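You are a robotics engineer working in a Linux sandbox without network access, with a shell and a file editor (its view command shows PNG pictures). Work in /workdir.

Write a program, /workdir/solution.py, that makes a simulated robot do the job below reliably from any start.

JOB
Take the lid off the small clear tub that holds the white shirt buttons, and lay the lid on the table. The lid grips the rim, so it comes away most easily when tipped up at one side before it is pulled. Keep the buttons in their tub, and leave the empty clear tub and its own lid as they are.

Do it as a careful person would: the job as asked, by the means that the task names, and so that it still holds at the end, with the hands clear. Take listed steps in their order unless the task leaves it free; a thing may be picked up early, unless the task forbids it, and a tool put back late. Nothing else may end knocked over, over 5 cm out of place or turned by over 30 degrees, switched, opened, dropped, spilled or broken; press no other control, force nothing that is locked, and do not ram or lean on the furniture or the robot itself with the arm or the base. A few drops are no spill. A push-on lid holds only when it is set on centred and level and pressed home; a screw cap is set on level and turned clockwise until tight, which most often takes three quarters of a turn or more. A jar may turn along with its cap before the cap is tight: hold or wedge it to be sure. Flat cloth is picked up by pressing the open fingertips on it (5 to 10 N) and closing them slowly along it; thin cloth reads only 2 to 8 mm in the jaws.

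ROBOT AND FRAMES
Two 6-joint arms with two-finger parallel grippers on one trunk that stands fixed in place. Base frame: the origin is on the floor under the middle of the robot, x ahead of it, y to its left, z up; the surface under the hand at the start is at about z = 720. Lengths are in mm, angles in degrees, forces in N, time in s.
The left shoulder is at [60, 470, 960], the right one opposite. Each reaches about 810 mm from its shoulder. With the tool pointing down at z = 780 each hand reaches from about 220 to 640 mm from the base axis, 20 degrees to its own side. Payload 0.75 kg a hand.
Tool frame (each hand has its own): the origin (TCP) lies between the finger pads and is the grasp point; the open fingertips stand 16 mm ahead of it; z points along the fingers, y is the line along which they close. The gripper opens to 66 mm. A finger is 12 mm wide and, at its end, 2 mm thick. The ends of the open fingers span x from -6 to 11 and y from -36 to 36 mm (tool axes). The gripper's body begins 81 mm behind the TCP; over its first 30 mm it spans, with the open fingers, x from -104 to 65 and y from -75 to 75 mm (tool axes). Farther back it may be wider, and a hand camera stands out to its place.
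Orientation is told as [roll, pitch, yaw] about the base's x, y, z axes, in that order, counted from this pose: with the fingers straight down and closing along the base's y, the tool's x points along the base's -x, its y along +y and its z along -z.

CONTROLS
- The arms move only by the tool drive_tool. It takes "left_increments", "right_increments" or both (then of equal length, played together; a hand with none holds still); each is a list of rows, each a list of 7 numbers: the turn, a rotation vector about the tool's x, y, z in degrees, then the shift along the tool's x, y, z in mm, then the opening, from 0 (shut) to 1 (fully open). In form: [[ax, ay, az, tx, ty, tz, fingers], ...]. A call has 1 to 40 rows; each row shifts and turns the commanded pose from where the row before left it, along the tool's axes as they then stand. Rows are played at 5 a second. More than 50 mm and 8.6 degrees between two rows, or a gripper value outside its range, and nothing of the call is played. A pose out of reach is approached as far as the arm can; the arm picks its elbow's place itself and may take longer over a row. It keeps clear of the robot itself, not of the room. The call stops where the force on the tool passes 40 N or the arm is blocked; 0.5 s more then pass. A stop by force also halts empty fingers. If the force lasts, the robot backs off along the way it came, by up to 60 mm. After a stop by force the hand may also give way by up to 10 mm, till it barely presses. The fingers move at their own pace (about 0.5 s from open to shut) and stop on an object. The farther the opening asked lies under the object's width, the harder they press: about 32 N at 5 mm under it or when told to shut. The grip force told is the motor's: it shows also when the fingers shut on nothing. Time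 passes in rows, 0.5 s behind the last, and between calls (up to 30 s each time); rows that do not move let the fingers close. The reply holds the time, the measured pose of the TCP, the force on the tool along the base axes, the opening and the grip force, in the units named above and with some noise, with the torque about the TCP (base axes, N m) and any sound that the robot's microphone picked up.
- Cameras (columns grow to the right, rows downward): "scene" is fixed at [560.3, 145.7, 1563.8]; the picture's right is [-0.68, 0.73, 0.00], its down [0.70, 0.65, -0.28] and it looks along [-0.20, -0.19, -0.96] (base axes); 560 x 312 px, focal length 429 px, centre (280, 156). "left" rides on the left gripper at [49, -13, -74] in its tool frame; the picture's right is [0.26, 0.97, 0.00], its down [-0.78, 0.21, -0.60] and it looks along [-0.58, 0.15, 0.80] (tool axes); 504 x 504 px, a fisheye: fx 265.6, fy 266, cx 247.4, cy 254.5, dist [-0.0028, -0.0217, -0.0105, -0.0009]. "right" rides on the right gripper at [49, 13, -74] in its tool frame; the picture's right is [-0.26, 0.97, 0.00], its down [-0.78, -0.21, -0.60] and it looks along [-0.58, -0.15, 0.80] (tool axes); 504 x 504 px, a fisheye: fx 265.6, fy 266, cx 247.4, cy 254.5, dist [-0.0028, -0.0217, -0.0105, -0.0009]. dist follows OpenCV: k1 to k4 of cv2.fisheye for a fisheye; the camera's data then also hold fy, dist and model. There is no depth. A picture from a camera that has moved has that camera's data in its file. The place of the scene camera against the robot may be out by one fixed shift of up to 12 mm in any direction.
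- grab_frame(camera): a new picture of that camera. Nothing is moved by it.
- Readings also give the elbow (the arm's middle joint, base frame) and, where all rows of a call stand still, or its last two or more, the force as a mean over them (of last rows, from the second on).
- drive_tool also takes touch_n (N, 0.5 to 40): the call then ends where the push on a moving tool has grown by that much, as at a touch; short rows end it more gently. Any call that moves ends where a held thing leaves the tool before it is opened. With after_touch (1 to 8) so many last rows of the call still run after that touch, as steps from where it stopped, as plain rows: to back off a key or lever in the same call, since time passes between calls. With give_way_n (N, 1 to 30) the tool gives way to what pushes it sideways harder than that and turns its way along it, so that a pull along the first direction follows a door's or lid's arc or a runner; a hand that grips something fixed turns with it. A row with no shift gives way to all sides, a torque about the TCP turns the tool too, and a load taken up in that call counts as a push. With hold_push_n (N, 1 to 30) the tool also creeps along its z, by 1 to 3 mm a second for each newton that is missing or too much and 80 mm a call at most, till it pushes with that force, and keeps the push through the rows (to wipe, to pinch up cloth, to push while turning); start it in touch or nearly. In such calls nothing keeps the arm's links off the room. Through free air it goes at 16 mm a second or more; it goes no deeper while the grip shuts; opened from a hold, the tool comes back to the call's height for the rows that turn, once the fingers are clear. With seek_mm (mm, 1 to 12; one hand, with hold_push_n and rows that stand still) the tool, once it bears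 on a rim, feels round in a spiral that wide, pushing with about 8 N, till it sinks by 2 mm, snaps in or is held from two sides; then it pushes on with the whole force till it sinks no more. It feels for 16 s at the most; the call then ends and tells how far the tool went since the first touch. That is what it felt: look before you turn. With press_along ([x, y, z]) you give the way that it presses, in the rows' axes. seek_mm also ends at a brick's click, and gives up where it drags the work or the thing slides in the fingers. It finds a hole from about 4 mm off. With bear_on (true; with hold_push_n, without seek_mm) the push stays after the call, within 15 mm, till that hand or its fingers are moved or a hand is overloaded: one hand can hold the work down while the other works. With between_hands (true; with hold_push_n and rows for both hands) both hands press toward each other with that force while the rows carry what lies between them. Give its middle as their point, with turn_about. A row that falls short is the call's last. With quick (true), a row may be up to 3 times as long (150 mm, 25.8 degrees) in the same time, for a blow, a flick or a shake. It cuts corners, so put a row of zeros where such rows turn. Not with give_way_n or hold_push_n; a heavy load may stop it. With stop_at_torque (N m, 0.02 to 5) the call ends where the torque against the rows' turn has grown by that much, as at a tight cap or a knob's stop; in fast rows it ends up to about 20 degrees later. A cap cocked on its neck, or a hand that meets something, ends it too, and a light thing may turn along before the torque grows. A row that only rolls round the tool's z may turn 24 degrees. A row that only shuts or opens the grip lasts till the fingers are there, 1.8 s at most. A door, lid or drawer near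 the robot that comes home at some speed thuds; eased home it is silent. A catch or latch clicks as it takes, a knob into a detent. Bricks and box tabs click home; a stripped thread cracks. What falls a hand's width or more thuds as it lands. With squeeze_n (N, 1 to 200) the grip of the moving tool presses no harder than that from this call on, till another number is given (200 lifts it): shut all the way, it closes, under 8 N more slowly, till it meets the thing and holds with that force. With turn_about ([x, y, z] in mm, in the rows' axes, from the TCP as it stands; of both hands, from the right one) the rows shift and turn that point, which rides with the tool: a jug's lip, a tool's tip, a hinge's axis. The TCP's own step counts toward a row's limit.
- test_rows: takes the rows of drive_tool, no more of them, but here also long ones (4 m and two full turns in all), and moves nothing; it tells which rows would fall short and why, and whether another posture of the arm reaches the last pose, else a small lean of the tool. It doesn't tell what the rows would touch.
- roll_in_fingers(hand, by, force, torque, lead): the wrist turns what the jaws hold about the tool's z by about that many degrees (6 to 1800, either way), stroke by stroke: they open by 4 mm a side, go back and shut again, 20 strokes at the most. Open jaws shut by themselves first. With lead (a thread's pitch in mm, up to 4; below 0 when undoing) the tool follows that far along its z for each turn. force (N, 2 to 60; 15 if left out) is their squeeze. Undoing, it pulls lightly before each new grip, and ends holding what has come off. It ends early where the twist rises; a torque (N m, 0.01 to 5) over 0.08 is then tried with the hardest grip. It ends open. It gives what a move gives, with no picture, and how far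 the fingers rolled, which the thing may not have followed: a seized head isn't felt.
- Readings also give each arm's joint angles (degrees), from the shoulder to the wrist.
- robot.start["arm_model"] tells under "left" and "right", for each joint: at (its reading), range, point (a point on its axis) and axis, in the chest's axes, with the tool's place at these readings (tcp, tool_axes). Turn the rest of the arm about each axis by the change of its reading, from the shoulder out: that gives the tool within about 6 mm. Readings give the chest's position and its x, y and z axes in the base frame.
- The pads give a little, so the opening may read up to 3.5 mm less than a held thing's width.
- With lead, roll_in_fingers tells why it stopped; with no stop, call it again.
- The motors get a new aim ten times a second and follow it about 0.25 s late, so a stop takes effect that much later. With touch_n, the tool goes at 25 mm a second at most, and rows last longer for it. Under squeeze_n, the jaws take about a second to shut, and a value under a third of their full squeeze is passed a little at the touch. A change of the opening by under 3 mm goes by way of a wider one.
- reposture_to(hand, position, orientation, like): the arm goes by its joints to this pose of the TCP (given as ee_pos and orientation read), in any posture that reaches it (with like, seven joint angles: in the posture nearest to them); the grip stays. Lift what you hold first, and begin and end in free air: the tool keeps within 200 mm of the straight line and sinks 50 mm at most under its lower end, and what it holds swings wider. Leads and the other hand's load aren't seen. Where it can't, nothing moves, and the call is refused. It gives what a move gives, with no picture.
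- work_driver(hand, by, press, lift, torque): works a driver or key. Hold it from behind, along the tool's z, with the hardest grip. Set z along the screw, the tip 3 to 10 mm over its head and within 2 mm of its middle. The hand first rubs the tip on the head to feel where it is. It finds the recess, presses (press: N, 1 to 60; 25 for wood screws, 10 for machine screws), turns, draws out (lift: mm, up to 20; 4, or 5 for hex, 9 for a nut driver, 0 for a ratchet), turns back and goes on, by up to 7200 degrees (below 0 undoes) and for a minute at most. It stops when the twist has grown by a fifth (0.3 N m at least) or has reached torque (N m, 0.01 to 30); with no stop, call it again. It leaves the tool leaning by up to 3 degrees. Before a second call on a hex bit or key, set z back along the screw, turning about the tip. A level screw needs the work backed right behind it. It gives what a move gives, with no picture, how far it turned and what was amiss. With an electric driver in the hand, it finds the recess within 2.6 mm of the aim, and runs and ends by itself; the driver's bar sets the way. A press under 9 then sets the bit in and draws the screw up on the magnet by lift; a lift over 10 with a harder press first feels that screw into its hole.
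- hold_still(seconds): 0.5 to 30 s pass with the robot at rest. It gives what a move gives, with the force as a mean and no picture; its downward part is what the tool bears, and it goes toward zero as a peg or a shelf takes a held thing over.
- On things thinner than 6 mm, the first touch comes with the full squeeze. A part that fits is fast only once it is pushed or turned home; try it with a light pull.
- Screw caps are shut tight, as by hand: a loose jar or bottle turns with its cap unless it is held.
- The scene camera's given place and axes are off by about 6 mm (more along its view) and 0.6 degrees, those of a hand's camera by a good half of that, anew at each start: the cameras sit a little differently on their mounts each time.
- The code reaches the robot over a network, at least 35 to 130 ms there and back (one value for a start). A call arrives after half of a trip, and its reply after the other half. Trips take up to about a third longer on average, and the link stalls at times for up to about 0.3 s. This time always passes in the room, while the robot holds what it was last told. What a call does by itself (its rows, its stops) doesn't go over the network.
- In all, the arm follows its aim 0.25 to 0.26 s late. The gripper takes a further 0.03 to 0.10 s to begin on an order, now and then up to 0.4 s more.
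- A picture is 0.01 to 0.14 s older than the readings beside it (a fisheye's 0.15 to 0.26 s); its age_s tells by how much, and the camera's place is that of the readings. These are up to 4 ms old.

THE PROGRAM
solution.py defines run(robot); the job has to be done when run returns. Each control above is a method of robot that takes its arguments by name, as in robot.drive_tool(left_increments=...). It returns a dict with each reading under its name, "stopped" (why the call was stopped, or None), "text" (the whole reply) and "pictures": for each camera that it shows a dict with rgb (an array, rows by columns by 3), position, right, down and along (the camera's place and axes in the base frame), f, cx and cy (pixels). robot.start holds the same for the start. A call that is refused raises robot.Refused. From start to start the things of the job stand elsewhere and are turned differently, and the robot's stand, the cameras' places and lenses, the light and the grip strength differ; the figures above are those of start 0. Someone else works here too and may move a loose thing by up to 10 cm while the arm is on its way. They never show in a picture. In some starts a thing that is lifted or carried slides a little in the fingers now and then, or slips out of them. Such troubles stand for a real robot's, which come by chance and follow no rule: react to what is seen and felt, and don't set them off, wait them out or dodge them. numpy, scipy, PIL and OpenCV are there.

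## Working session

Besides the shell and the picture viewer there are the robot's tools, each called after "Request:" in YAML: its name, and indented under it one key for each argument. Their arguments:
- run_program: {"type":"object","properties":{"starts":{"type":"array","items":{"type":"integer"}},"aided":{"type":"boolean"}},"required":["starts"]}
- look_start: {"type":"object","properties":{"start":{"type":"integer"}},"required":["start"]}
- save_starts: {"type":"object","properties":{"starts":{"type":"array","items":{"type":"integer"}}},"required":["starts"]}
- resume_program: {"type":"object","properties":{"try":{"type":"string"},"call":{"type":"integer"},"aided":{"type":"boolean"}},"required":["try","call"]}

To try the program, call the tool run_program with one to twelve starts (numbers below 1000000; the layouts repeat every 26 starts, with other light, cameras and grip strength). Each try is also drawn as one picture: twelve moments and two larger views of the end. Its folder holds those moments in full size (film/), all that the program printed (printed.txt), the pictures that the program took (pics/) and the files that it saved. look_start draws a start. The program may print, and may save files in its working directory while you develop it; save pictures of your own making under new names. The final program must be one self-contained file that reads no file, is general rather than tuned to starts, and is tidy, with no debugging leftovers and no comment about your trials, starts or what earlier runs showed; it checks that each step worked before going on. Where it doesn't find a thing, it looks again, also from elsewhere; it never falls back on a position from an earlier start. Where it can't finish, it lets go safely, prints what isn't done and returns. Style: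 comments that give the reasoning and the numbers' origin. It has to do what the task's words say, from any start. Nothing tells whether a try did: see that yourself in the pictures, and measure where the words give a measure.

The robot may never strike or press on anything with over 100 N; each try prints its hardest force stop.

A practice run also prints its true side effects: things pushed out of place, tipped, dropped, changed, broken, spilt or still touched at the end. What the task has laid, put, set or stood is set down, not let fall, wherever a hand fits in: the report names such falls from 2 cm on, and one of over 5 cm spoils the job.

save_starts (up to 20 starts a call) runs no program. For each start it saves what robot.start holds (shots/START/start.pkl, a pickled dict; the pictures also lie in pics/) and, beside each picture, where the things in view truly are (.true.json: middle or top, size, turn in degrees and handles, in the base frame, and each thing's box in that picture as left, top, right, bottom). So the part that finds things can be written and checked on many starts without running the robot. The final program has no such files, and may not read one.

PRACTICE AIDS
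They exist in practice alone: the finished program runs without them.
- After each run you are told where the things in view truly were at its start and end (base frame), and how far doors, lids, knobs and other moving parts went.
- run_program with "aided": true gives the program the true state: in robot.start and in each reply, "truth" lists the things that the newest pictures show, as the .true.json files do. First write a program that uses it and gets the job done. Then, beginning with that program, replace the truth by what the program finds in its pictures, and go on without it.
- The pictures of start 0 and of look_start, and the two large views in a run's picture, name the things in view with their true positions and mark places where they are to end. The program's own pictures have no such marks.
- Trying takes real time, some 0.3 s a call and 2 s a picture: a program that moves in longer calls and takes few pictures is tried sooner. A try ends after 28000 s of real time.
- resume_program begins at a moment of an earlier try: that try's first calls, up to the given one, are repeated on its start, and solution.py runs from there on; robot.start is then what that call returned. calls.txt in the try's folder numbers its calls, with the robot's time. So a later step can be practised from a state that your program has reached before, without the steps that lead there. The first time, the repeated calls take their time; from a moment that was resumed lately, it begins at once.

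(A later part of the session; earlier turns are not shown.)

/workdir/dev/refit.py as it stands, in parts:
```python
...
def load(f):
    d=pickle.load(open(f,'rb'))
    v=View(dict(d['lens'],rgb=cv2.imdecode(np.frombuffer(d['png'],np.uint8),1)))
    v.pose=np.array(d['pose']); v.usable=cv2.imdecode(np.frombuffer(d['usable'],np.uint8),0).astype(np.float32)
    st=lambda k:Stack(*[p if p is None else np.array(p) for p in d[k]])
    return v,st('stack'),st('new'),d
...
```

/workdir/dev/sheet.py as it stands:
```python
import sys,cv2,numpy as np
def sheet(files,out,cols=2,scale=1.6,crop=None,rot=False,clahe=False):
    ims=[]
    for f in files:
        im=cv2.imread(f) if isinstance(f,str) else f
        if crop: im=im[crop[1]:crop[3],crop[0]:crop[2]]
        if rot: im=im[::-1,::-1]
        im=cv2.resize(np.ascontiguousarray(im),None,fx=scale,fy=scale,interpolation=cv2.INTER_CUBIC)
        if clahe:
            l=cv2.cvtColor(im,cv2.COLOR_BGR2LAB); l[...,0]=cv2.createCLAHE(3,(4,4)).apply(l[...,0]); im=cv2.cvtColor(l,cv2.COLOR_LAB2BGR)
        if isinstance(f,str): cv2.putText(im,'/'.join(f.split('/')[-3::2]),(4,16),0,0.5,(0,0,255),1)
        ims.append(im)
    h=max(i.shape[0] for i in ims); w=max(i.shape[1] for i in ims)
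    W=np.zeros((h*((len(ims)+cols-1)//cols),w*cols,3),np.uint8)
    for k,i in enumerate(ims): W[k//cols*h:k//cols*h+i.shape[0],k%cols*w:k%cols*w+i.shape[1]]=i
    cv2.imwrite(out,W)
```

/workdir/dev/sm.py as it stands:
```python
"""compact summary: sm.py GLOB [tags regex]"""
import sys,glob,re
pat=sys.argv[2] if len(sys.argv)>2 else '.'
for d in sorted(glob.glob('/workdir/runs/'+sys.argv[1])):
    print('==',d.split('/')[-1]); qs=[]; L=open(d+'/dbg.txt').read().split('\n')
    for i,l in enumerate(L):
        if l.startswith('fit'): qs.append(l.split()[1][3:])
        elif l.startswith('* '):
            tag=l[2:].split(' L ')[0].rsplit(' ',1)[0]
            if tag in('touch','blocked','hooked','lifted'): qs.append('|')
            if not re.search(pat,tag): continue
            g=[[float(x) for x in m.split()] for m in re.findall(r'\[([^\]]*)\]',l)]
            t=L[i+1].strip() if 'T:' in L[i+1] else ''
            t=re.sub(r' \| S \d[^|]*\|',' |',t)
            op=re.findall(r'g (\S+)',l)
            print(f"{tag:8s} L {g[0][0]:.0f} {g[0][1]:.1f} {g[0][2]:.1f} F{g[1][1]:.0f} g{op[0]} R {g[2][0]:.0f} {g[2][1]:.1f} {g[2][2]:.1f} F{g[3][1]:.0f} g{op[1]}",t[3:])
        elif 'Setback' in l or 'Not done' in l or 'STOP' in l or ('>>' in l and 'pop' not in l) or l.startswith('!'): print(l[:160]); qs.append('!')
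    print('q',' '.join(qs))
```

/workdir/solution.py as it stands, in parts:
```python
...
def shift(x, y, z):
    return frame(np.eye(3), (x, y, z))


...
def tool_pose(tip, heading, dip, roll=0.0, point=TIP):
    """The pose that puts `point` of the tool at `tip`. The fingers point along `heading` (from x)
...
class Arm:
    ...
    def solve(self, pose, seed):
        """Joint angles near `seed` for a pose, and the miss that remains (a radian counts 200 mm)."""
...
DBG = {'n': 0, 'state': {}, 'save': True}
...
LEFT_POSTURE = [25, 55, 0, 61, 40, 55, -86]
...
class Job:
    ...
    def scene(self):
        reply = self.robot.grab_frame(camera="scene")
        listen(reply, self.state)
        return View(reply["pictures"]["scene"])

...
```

Request:
run_program:
  starts: [150,151]
  aided: true

```text
start 150: the program ran to its end; ended at 700 s after 393 calls; force stops 0; side effects: none; picture: runs/035_start150/film.png
truly, at the start (base frame, mm): shirt button tub middle [560.0, 29.0, 782.0], turned 0.0 degrees; white table top [570.0, 115.0, 720.0], turned -90.0 degrees; shirt button tub lid middle [560.0, 29.0, 801.0], turned 0.0 degrees; 11 mm shirt button middle [557.0, 14.0, 766.0], turned 74.0 degrees; 12.5 mm flower button middle [505.0, 353.0, 730.0], turned 52.0 degrees; scale middle [489.0, -310.0, 729.0], turned -87.0 degrees; 15 mm domed button middle [485.0, 361.0, 727.0], turned -26.0 degrees; 15 mm flower button middle [495.0, 360.0, 726.0], turned 81.0 degrees; 15 mm domed button middle [499.0, 363.0, 729.0], turned 84.0 degrees; 12.5 mm button middle [512.0, 355.0, 726.0], turned 176.0 degrees; 12.5 mm button middle [508.0, 365.0, 730.0], turned -53.0 degrees; 10 mm button middle [526.0, 355.0, 731.0], turned -140.0 degrees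; 15 mm button middle [498.0, 374.0, 730.0], turned 48.0 degrees; 10 mm button middle [486.0, 380.0, 728.0], turned -159.0 degrees; 12.5 mm domed button middle [540.0, 355.0, 734.0], turned -161.0 degrees; 12.5 mm button middle [524.0, 357.0, 726.0], turned 144.0 degrees
truly, at the end (base frame, mm): shirt button tub middle [556.0, 31.0, 782.0], turned 3.0 degrees; white table top [570.0, 115.0, 720.0], turned -90.0 degrees; shirt button tub lid middle [553.0, 23.0, 803.0], turned 6.0 degrees; 11 mm shirt button middle [546.0, 13.0, 766.0], turned -1.0 degrees; 11 mm shirt button middle [547.0, 47.0, 766.0], turned -2.0 degrees; 11 mm shirt button middle [560.0, 15.0, 766.0], turned 78.0 degrees; scale middle [489.0, -310.0, 729.0], turned -87.0 degrees; 11 mm shirt button middle [561.0, 48.0, 766.0], turned 54.0 degrees; 11 mm shirt button middle [548.0, 33.0, 766.0], turned -4.0 degrees; 15 mm domed button middle [485.0, 361.0, 727.0], turned -26.0 degrees; 15 mm flower button middle [495.0, 360.0, 726.0], turned 81.0 degrees; 11 mm shirt button middle [573.0, 14.0, 766.0], turned 45.0 degrees; 15 mm domed button middle [499.0, 363.0, 729.0], turned 84.0 degrees; 11 mm shirt button middle [562.0, 28.0, 766.0], turned 60.0 degrees; 12.5 mm button middle [508.0, 365.0, 730.0], turned -53.0 degrees; 11 mm shirt button middle [576.0, 46.0, 766.0], turned 85.0 degrees
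truly, parts that move: scale tare button slides from 0 (shut) to 2 (open) mm: -0 at the start, -0 to -0 on the way, -0 at the end

start 151: the program ran to its end; ended at 398 s after 220 calls; force stops 6, the hardest at 40 N; side effects: none; picture: runs/035_start151/film.png
truly, at the start (base frame, mm): shirt button tub middle [560.0, 79.0, 782.0], turned 0.0 degrees; white table top [570.0, 165.0, 720.0], turned -90.0 degrees; scale tare button middle [487.0, -201.0, 739.0], slid to -0.0 (shut 0.0, open 2.0); thread spool middle [420.0, -291.0, 741.0], turned -90.0 degrees; shirt button tub lid middle [560.0, 79.0, 801.0], turned 0.0 degrees; 15 mm domed button middle [486.0, 411.0, 727.0], turned -26.0 degrees; 12.5 mm flower button middle [506.0, 403.0, 730.0], turned 52.0 degrees; thread spool middle [435.0, -351.0, 741.0], turned -90.0 degrees; scale middle [570.0, -141.0, 729.0], turned -87.0 degrees; 15 mm flower button middle [496.0, 410.0, 726.0], turned 81.0 degrees; 15 mm domed button middle [499.0, 412.0, 729.0], turned 84.0 degrees; 12.5 mm button middle [508.0, 415.0, 730.0], turned -54.0 degrees; 15 mm button middle [498.0, 424.0, 730.0], turned 48.0 degrees; 12.5 mm button middle [512.0, 404.0, 726.0], turned 176.0 degrees; 10 mm button middle [486.0, 430.0, 728.0], turned -159.0 degrees; 10 mm button middle [526.0, 405.0, 731.0], turned -140.0 degrees
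truly, at the end (base frame, mm): shirt button tub middle [562.0, 76.0, 782.0], turned 4.0 degrees; white table top [570.0, 165.0, 720.0], turned -90.0 degrees; shirt button tub lid middle [559.0, 69.0, 803.0], turned 4.0 degrees; 11 mm shirt button middle [563.0, 93.0, 766.0], turned 55.0 degrees; 11 mm shirt button middle [579.0, 91.0, 766.0], turned 86.0 degrees; 11 mm shirt button middle [548.0, 92.0, 766.0], turned -1.0 degrees; 11 mm shirt button middle [576.0, 76.0, 766.0], turned 45.0 degrees; sorting tub lid middle [590.0, 80.0, 758.0], turned -90.0 degrees; 11 mm shirt button middle [563.0, 73.0, 766.0], turned 63.0 degrees; 11 mm shirt button middle [548.0, 77.0, 766.0], turned -4.0 degrees; 11 mm shirt button middle [576.0, 58.0, 766.0], turned 45.0 degrees; 11 mm shirt button middle [560.0, 59.0, 766.0], turned 78.0 degrees; 11 mm shirt button middle [546.0, 57.0, 766.0], turned 1.0 degrees; sorting tub middle [590.0, 80.0, 740.0], turned -90.0 degrees; scale tare button middle [487.0, -201.0, 739.0], slid to -0.0 (shut 0.0, open 2.0); 15 mm flower button middle [561.0, 402.0, 732.0], turned -62.0 degrees
truly, parts that move: scale tare button slides from 0 (shut) to 2 (open) mm: -0 at the start, -0 to -0 on the way, -0 at the end
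```

```bash
cd /workdir; python3 dev/sm.py '035*' 'nudged|hooked|unh|opened|dropped|narrow' | sed 's/| S lid.*//' | cut -c1-170; grep -h 'jam \|one:' runs/035*/dbg.txt
```

```text
== 035_start150
! overview 1 ['(550.0 24.0 762.0; 0.0 0.0 0.0)', '(576.0 22.0 762.0; 0.0 0.0 -90.0)']
! overview 2 ['(550.0 24.0 762.0; 0.0 0.0 0.0)', '(578.0 20.0 762.0; 0.0 0.0 -90.0)']
! overview 3 []
! overview 4 ['(568.0 42.0 762.0; 0.0 0.0 -5.0)', '(556.0 46.0 762.0; 0.0 0.0 -85.0)']
nudged   L 20 88.8 34.3 F-4 g33.9 R -2 -56.7 34.6 F-10 g11.5 
hooked   L 6 51.1 57.4 F-8 g30.1 R -2 -68.1 38.2 F1 g11.5 tub 560 18 782 y-1 t0 | lid 560 18 810 y-3 t10 
narrow   L 6 16.9 71.0 F8 g11.0 R -2 -68.2 38.4 F-0 g11.5 tub 560 18 782 y-1 t0 | lid 561 14 819 y-4 t20 
unh      L 3 34.6 56.2 F16 g30.1 R -3 -84.5 49.3 F5 g11.5 tub 560 18 782 y-1 t0 | lid 556 9 817 y-1 t20 
unh      L 3 53.1 50.2 F-16 g30.1 R -3 -84.5 49.8 F5 g11.5 tub 560 18 782 y-1 t0 | lid 555 10 803 y0 t4 
unh      L 3 77.8 50.2 F-15 g30.1 R -3 -84.4 50.6 F4 g11.5 
unhooked L 3 77.8 50.2 F-15 g30.1 R -3 -84.4 50.6 F4 g11.5 
dropped  L 3 77.8 50.2 F-15 g30.1 R -3 -84.4 50.6 F4 g11.5 
Setback: test slip
! overview 5 ['(540.0 2.0 685.1; 0.0 0.0 0.0)', '(586.0 26.0 685.1; 0.0 0.0 -90.0)']
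! laid 0.25 [ 28.7  -4.2 -13.1   3.8   3.2  -1.4]
Setback: the left camera shows no lid on the table there
Setback: the lid is not to be seen on the table
! overview 6 []
! overview 7 ['(544.0 8.0 762.0; 0.0 0.0 0.0)', '(582.0 28.0 762.0; 0.0 0.0 -90.0)']
nudged   L 35 99.8 28.1 F2 g65.9 R -2 -55.9 33.0 F-9 g12.2 tub 559 26 782 y-1 t0 | lid 555 18 804 y1 t4 
hooked   L 5 50.8 55.4 F-6 g30.1 R -4 -67.9 36.2 F1 g12.2 tub 560 22 782 y-1 t0 | lid 555 12 803 y2 t4 
narrow   L 6 16.0 70.5 F8 g11.4 R -4 -68.1 36.9 F1 g12.2 
unh      L 4 36.6 56.2 F15 g30.1 R -5 -83.0 46.9 F6 g12.2 
unh      L 4 53.6 48.7 F-17 g30.1 R -5 -83.1 47.4 F5 g12.2 
unh      L 4 76.6 50.4 F-14 g30.1 R -5 -83.2 48.2 F5 g12.2 
unhooked L 4 76.6 50.4 F-14 g30.1 R -5 -83.2 48.2 F5 g12.2 
Setback: the jaws did not shut on the lid's panel
! overview 8 ['(538.0 4.0 685.1; 0.0 0.0 0.0)', '(586.0 26.0 685.1; 0.0 0.0 -90.0)']
Setback: it found no way there; nothing moved
Setback: the lid is not to be seen on the table
! overview 9 ['(544.0 10.0 762.0; 0.0 0.0 0.0)', '(580.0 30.0 762.0; 0.0 0.0 -90.0)']
nudged   L 40 92.8 28.5 F1 g65.9 R -2 -55.3 32.9 F-11 g11.8 tub 559 29 782 y0 t0 | lid 555 21 803 y3 t4 
hooked   L 3 50.9 56.4 F-8 g30.1 R -3 -68.8 36.6 F2 g11.8 tub 559 24 782 y0 t0 | lid 555 16 803 y3 t4 
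narrow   L 5 16.4 72.4 F5 g11.0 R -3 -68.7 37.0 F1 g11.8 
unh      L 4 36.6 54.2 F13 g30.1 R -5 -84.6 46.1 F6 g11.8 
unh      L 3 53.7 48.6 F-16 g30.1 R -5 -84.5 46.7 F5 g11.8 
unh      L 4 78.2 49.1 F-14 g30.1 R -5 -84.8 47.5 F5 g11.8 
unhooked L 4 78.2 49.1 F-14 g30.1 R -5 -84.8 47.5 F5 g11.8 
Setback: the jaws did not shut on the lid's panel
! overview 10 ['(538.0 8.0 685.1; 0.0 0.0 0.0)', '(586.0 26.0 685.1; 0.0 0.0 -90.0)']
Setback: it found no way there; nothing moved
Setback: the lid is not to be seen on the table
! overview 11 ['(544.0 12.0 762.0; 0.0 0.0 5.0)', '(580.0 24.0 762.0; 0.0 0.0 -85.0)']
nudged   L 38 95.2 25.0 F0 g65.9 R -4 -54.8 33.6 F-10 g11.5 tub 558 33 782 y0 t0 | lid 555 26 803 y4 t4 
hooked   L 4 50.8 58.1 F-7 g30.1 R -3 -66.3 39.1 F-1 g11.5 tub 558 27 782 y1 t0 | lid 555 19 803 y5 t4 
narrow   L 5 15.7 69.7 F4 g11.0 R -3 -66.2 39.1 F0 g11.5 
unh      L 4 36.8 55.0 F10 g30.1 R -5 -84.0 44.9 F5 g11.5 
unh      L 4 55.2 49.4 F-16 g30.1 R -5 -84.2 45.5 F4 g11.5 
unh      L 4 79.2 50.1 F-14 g30.1 R -5 -83.9 46.2 F4 g11.5 
unhooked L 4 79.2 50.1 F-14 g30.1 R -5 -83.9 46.2 F4 g11.5 
Setback: the jaws did not shut on the lid's panel
! overview 12 ['(536.0 12.0 685.1; 0.0 0.0 0.0)', '(586.0 24.0 685.1; 0.0 0.0 -85.0)']
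Setback: it found no way there; nothing moved
Setback: the lid is not to be seen on the table
! overview 13 ['(544.0 16.0 762.0; 0.0 0.0 5.0)', '(578.0 24.0 762.0; 0.0 0.0 -90.0)']
nudged   L 37 97.0 26.4 F1 g65.9 R -3 -55.4 34.3 F-10 g11.5 tub 556 37 782 y1 t0 | lid 553 29 803 y4 t4 
hooked   L 4 51.3 57.9 F-7 g30.1 R -2 -68.4 35.7 F-0 g11.5 tub 557 30 782 y1 t0 | lid 554 21 803 y5 t4 
narrow   L 6 16.5 68.7 F7 g11.0 R -2 -68.3 36.3 F1 g11.5 
unh      L 4 37.9 55.3 F14 g30.1 R -4 -83.3 47.5 F7 g11.5 
unh      L 2 54.3 49.5 F-15 g30.1 R -4 -83.4 48.0 F6 g11.5 
unh      L 3 77.7 50.7 F-14 g30.1 R -4 -83.7 48.7 F4 g11.5 
unhooked L 3 77.7 50.7 F-14 g30.1 R -4 -83.7 48.7 F4 g11.5 
Setback: the jaws did not shut on the lid's panel
! overview 14 ['(536.0 14.0 685.1; 0.0 0.0 0.0)', '(570.0 24.0 685.1; 0.0 0.0 -90.0)']
Setback: the lid is not to be seen on the table
! overview 15 ['(544.0 18.0 762.0; 0.0 0.0 5.0)', '(578.0 26.0 762.0; 0.0 0.0 -90.0)']
nudged   L 38 91.8 26.3 F2 g65.9 R -4 -55.1 33.8 F-11 g11.5 tub 556 38 782 y1 t0 | lid 553 30 803 y5 t4 
hooked   L 3 50.2 56.5 F-6 g30.1 R -3 -68.2 35.2 F1 g11.5 tub 556 31 782 y3 t0 | lid 553 23 803 y6 t4 
narrow   L 4 16.2 70.1 F7 g11.0 R -3 -68.2 35.6 F1 g11.5 
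unh      L 4 36.2 55.6 F15 g30.1 R -4 -84.1 47.8 F6 g11.5 
unh      L 4 53.2 47.7 F-14 g30.1 R -4 -84.0 48.6 F6 g11.5 
unh      L 4 77.4 48.8 F-13 g30.1 R -4 -84.0 49.0 F4 g11.5 
unhooked L 4 77.4 48.8 F-13 g30.1 R -4 -84.0 49.0 F4 g11.5 
Setback: the jaws did not shut on the lid's panel
! overview 16 ['(534.0 16.0 685.1; 0.0 0.0 0.0)', '(570.0 24.0 685.1; 0.0 0.0 -90.0)']
Setback: the lid is not to be seen on the table
Not done: the lid is not lying on the table.
q ! ! ! ! 35 35 26 18 26 43 30 38 41 35 37 | 39 39 | 46 44 | | ! ! ! ! ! ! ! 36 20 36 28 24 37 41 40 | 42 41 | ! ! ! ! ! 32 16 34 33 40 41 39 | 40 40 | ! ! ! ! ! 34 28 19
== 035_start151
! overview 1 ['(546.0 82.0 762.0; 0.0 0.0 0.0)', '(572.0 76.0 762.0; 0.0 0.0 -90.0)']
! overview 2 ['(546.0 82.0 762.0; 0.0 0.0 0.0)', '(572.0 76.0 762.0; 0.0 0.0 -90.0)']
! overview 3 []
! overview 4 ['(580.0 82.0 762.0; 0.0 0.0 -5.0)', '(572.0 74.0 762.0; 0.0 0.0 85.0)']
Setback: the right camera does not show the tubs where they should be
! overview 5 ['(546.0 80.0 762.0; 0.0 0.0 0.0)', '(572.0 76.0 762.0; 0.0 0.0 -90.0)']
nudged   L 23 86.4 37.2 F-4 g34.0 R -3 -55.9 34.7 F-14 g12.2 tub 563 78 782 y-2 t0 | lid 563 79 802 y-1 t0 
hooked   L 4 51.6 56.8 F-6 g30.0 R -3 -67.2 36.5 F-0 g12.2 tub 563 73 782 y-1 t0 | lid 563 72 810 y0 t10 
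narrow   L 5 16.0 70.2 F7 g11.2 R -3 -67.0 36.8 F1 g12.2 tub 563 73 782 y-1 t0 | lid 564 64 817 y0 t20 
unh      L 4 36.3 56.2 F13 g30.4 R -4 -83.7 47.3 F4 g12.2 tub 563 73 782 y-1 t0 | lid 560 59 812 y6 t16 
unh      L 4 53.5 51.3 F-14 g30.4 R -4 -83.3 47.9 F4 g12.2 tub 563 73 782 y-1 t0 | lid 561 57 803 y5 t4 
unh      L 4 76.9 52.0 F-12 g30.4 R -4 -83.5 48.6 F4 g12.2 
unhooked L 4 76.9 52.0 F-12 g30.4 R -4 -83.5 48.6 F4 g12.2 
dropped  L 4 76.9 52.0 F-12 g30.4 R -4 -83.5 48.6 F4 g12.2 
Setback: test slip
! overview 6 ['(536.0 60.0 685.1; 0.0 0.0 5.0)', '(582.0 86.0 685.1; 0.0 0.0 85.0)']
Setback: the lid is not to be seen on the table
! overview 7 ['(544.0 58.0 762.0; 0.0 0.0 10.0)', '(580.0 74.0 762.0; 0.0 0.0 -80.0)']
nudged   L 42 100.2 31.5 F0 g66.0 R -4 -54.1 34.6 F-14 g12.2 tub 562 85 782 y-1 t0 | lid 569 77 805 y-6 t5 
hooked   L 4 52.6 55.7 F-5 g30.0 R -2 -67.8 37.5 F0 g12.2 tub 563 70 789 y2 t10 | lid 571 66 811 y-2 t13 
narrow   L 6 16.8 70.6 F6 g10.9 R -2 -67.7 37.8 F0 g12.2 tub 563 69 782 y4 t0 | lid 576 60 818 y3 t20 
opened   L 6 36.5 85.6 F-1 g66.0 R -4 -82.3 46.5 F8 g12.2 tub 563 70 782 y4 t0 | lid 565 66 833 y-1 t28 
dropped  L 4 67.9 75.0 F16 g66.0 R -4 -82.4 47.1 F7 g12.2 tub 562 76 782 y4 t0 | lid 559 69 803 y4 t4 
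Setback: test slip
! overview 8 ['(534.0 72.0 685.1; 0.0 0.0 5.0)', '(582.0 82.0 685.1; 0.0 0.0 -85.0)']
! laid 0.26 [ 2.4 10.5 19.   1.9  5.1 -6.6]
Setback: the left camera shows no lid on the table there
Setback: the lid is not to be seen on the table
! overview 9 []
    >> stopped in row 4 (left hand): the force on the tool passed its limit at 40 N (the readings are from after the stop); the commanded pose is now the measur
Setback: stopped in row 4 (left hand): the force on the tool passed its limit at 40 N (the readings are from after the stop); the commanded pose is now the meas
    >> stopped in row 5 (left hand): the force on the tool passed its limit at 40 N (the readings are from after the stop); the commanded pose is now the measur
Setback: stopped in row 5 (left hand): the force on the tool passed its limit at 40 N (the readings are from after the stop); the commanded pose is now the meas
Setback: the left hand cannot reach where it is needed
! overview 10 ['(534.0 80.0 685.1; 0.0 0.0 5.0)', '(582.0 82.0 685.1; 0.0 0.0 -85.0)']
! laid 0.27 [ 1.7  6.  14.7  0.4  5.6 -6.8]
Setback: the left camera shows no lid on the table there
Setback: the lid is not to be seen on the table
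! overview 11 []
    >> stopped in row 4 (left hand): the force on the tool passed its limit at 40 N (the readings are from after the stop); the commanded pose is now the measur
Setback: stopped in row 4 (left hand): the force on the tool passed its limit at 40 N (the readings are from after the stop); the commanded pose is now the meas
Setback: the left hand cannot reach where it is needed
! overview 12 ['(534.0 72.0 685.1; 0.0 0.0 5.0)', '(582.0 82.0 685.1; 0.0 0.0 -85.0)']
! laid 0.25 [ 1.2  8.8 19.6  1.7  5.5 -6.8]
Setback: the left camera shows no lid on the table there
Setback: the lid is not to be seen on the table
! overview 13 []
    >> stopped in row 4 (left hand): the force on the tool passed its limit at 40 N (the readings are from after the stop); the commanded pose is now the measur
Setback: stopped in row 4 (left hand): the force on the tool passed its limit at 40 N (the readings are from after the stop); the commanded pose is now the meas
Setback: the left hand cannot reach where it is needed
! overview 14 ['(534.0 72.0 685.1; 0.0 0.0 5.0)', '(582.0 82.0 685.1; 0.0 0.0 -85.0)']
! laid 0.24 [-1.6  7.5 24.8  2.5  7.  -6.2]
Setback: the left camera shows no lid on the table there
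Setback: the lid is not to be seen on the table
    >> stopped in row 4 (left hand): the force on the tool passed its limit at 40 N (the readings are from after the stop); the commanded pose is now the measur
Setback: stopped in row 4 (left hand): the force on the tool passed its limit at 40 N (the readings are from after the stop); the commanded pose is now the meas
    >> stopped in row 5 (left hand): the force on the tool passed its limit at 40 N (the readings are from after the stop); the commanded pose is now the measur
Setback: stopped in row 5 (left hand): the force on the tool passed its limit at 40 N (the readings are from after the stop); the commanded pose is now the meas
Not done: the lid is not lying on the table; a hand could not be taken away.
q ! ! ! ! 28 25 18 21 20 17 25 29 21 23 12 17 ! ! 40 28 24 42 36 39 37 34 33 | 36 38 | 42 46 | | ! ! ! ! 29 23 17 18 21 33 20 26 23 31 24 27 24 33 | 23 28 31 | | ! ! ! ! 
jam 1.1
jam 0.6
jam -0.1
jam -0.5
jam 0.9
jam -0.2
Not done: the lid is not lying on the table.
jam 0.8
jam 0.6
Not done: the lid is not lying on the table; a hand could not be taken away.
```

```bash
cd /workdir; python3 - <<'E'
import cv2,glob,numpy as np,sys,pickle
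sys.path.insert(0,'dev'); sys.path.insert(0,'.')
from sheet import *
import solution as S, builtins
S.DBG['save']=False
from solution import *
print=builtins.print
st=pickle.load(open('shots/0/start.pkl','rb'))
class R: start=st
job=Job(R); L=job.left
print('rest',L.rest)
for xy in ((534,72),(540,2),(420,100),(420,30),(380,150),(560,200),(560,-60)):
  for tip,dip in (([0,60,150],70),([0,120,142],55)):
    print(xy,dip,*L.solve(shift(*xy,720)@tool_pose(tip,-90,dip),LEFT_POSTURE))
ims=[]
fs=sorted(glob.glob('runs/035_start151/pics/*scene.png'))
for f in fs[-8:-6]: ims.append(cv2.imread(f))
fs=sorted(glob.glob('runs/035_start150/pics/*.png'))
print([f.split('/')[-1] for f in fs[-8:]])
for f in fs[-6:-2]: ims.append(cv2.resize(cv2.imread(f)[60:330,100:400],None,fx=1.8,fy=1.8,interpolation=cv2.INTER_CUBIC))
sheet(ims,'pics/a.png',cols=3,scale=.9)
E
grep -n 'overview 9' -A3 runs/035_start151/dbg.txt | cut -c1-300; grep -n '^\* blocked' runs/035_start150/dbg.txt | cut -c1-30
```

```text
rest [31.  18.8  0.  89.3 -0.  72.7 30.8]
(534, 72) 70 [ 29.5  43.8   0.   57.9  18.5  69.1 -65.8] 0.00030811223708835826
(534, 72) 55 [ 18.4  36.6   0.   78.   39.   59.7 -90.2] 0.018034819751701646
(540, 2) 70 [ 35.1  58.6   0.   29.8  16.5  80.2 -56.1] 0.0053706920320229345
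(540, 2) 55 [ 25.3  42.9   0.   66.3  36.7  60.  -80.5] 0.001045380062512793
(420, 100) 70 [ 33.7  22.1   0.   96.   21.   52.4 -67.9] 6.415910059430455e-05
(420, 100) 55 [  19.8   17.7    0.   110.8   46.    48.5 -100.8] 0.009144033671773927
(420, 30) 70 [ 40.7  29.4   0.   83.8  18.4  54.9 -58.4] 0.017208647751618344
(420, 30) 55 [ 29.   22.    0.  103.6  44.8  45.3 -90.9] 0.00013764090799174233
(380, 150) 70 [ 30.7  12.4   0.  111.3  23.2  48.2 -73.7] 2.1553870163202143e-05
(380, 150) 55 [  13.9    9.9    0.   123.1   47.7   48.7 -109.1] 0.0027801615312464294
(560, 200) 70 [ 15.6  38.    0.   68.6  20.6  69.1 -81.1] 0.00012316798611317523
(560, 200) 55 [   3.4   36.8    0.    77.5   38.    68.4 -102. ] 0.002974392703216255
(560, -60) 70 [ 38.6  70.    0.    6.   14.5  88.8 -49.6] 41.25270695607125
(560, -60) 55 [ 30.1  55.3   0.   42.6  32.7  66.7 -69.1] 0.0002892231076452308
['409_left.png', '414_left.png', '419_left.png', '421_left.png', '423_left.png', '424_left.png', '433_scene.png', '438_scene.png']
119:! overview 9 []
120-    >> stopped in row 4 (left hand): the force on the tool passed its limit at 40 N (the readings are from after the stop); the commanded pose is now the measured one
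121-Setback: stopped in row 4 (left hand): the force on the tool passed its limit at 40 N (the readings are from after the stop); the commanded pose is now the measured one
122-    >> stopped in row 5 (left hand): the force on the tool passed its limit at 40 N (the readings are from after the stop); the commanded pose is now the measured one
35:* blocked 110.1 L [ 19.5  8
76:* blocked 235.9 L [ 35.   9
108:* blocked 336.9 L [ 39.9  
141:* blocked 437.9 L [ 38.   
173:* blocked 537.6 L [ 36.9  
204:* blocked 637.5 L [ 38.   
```

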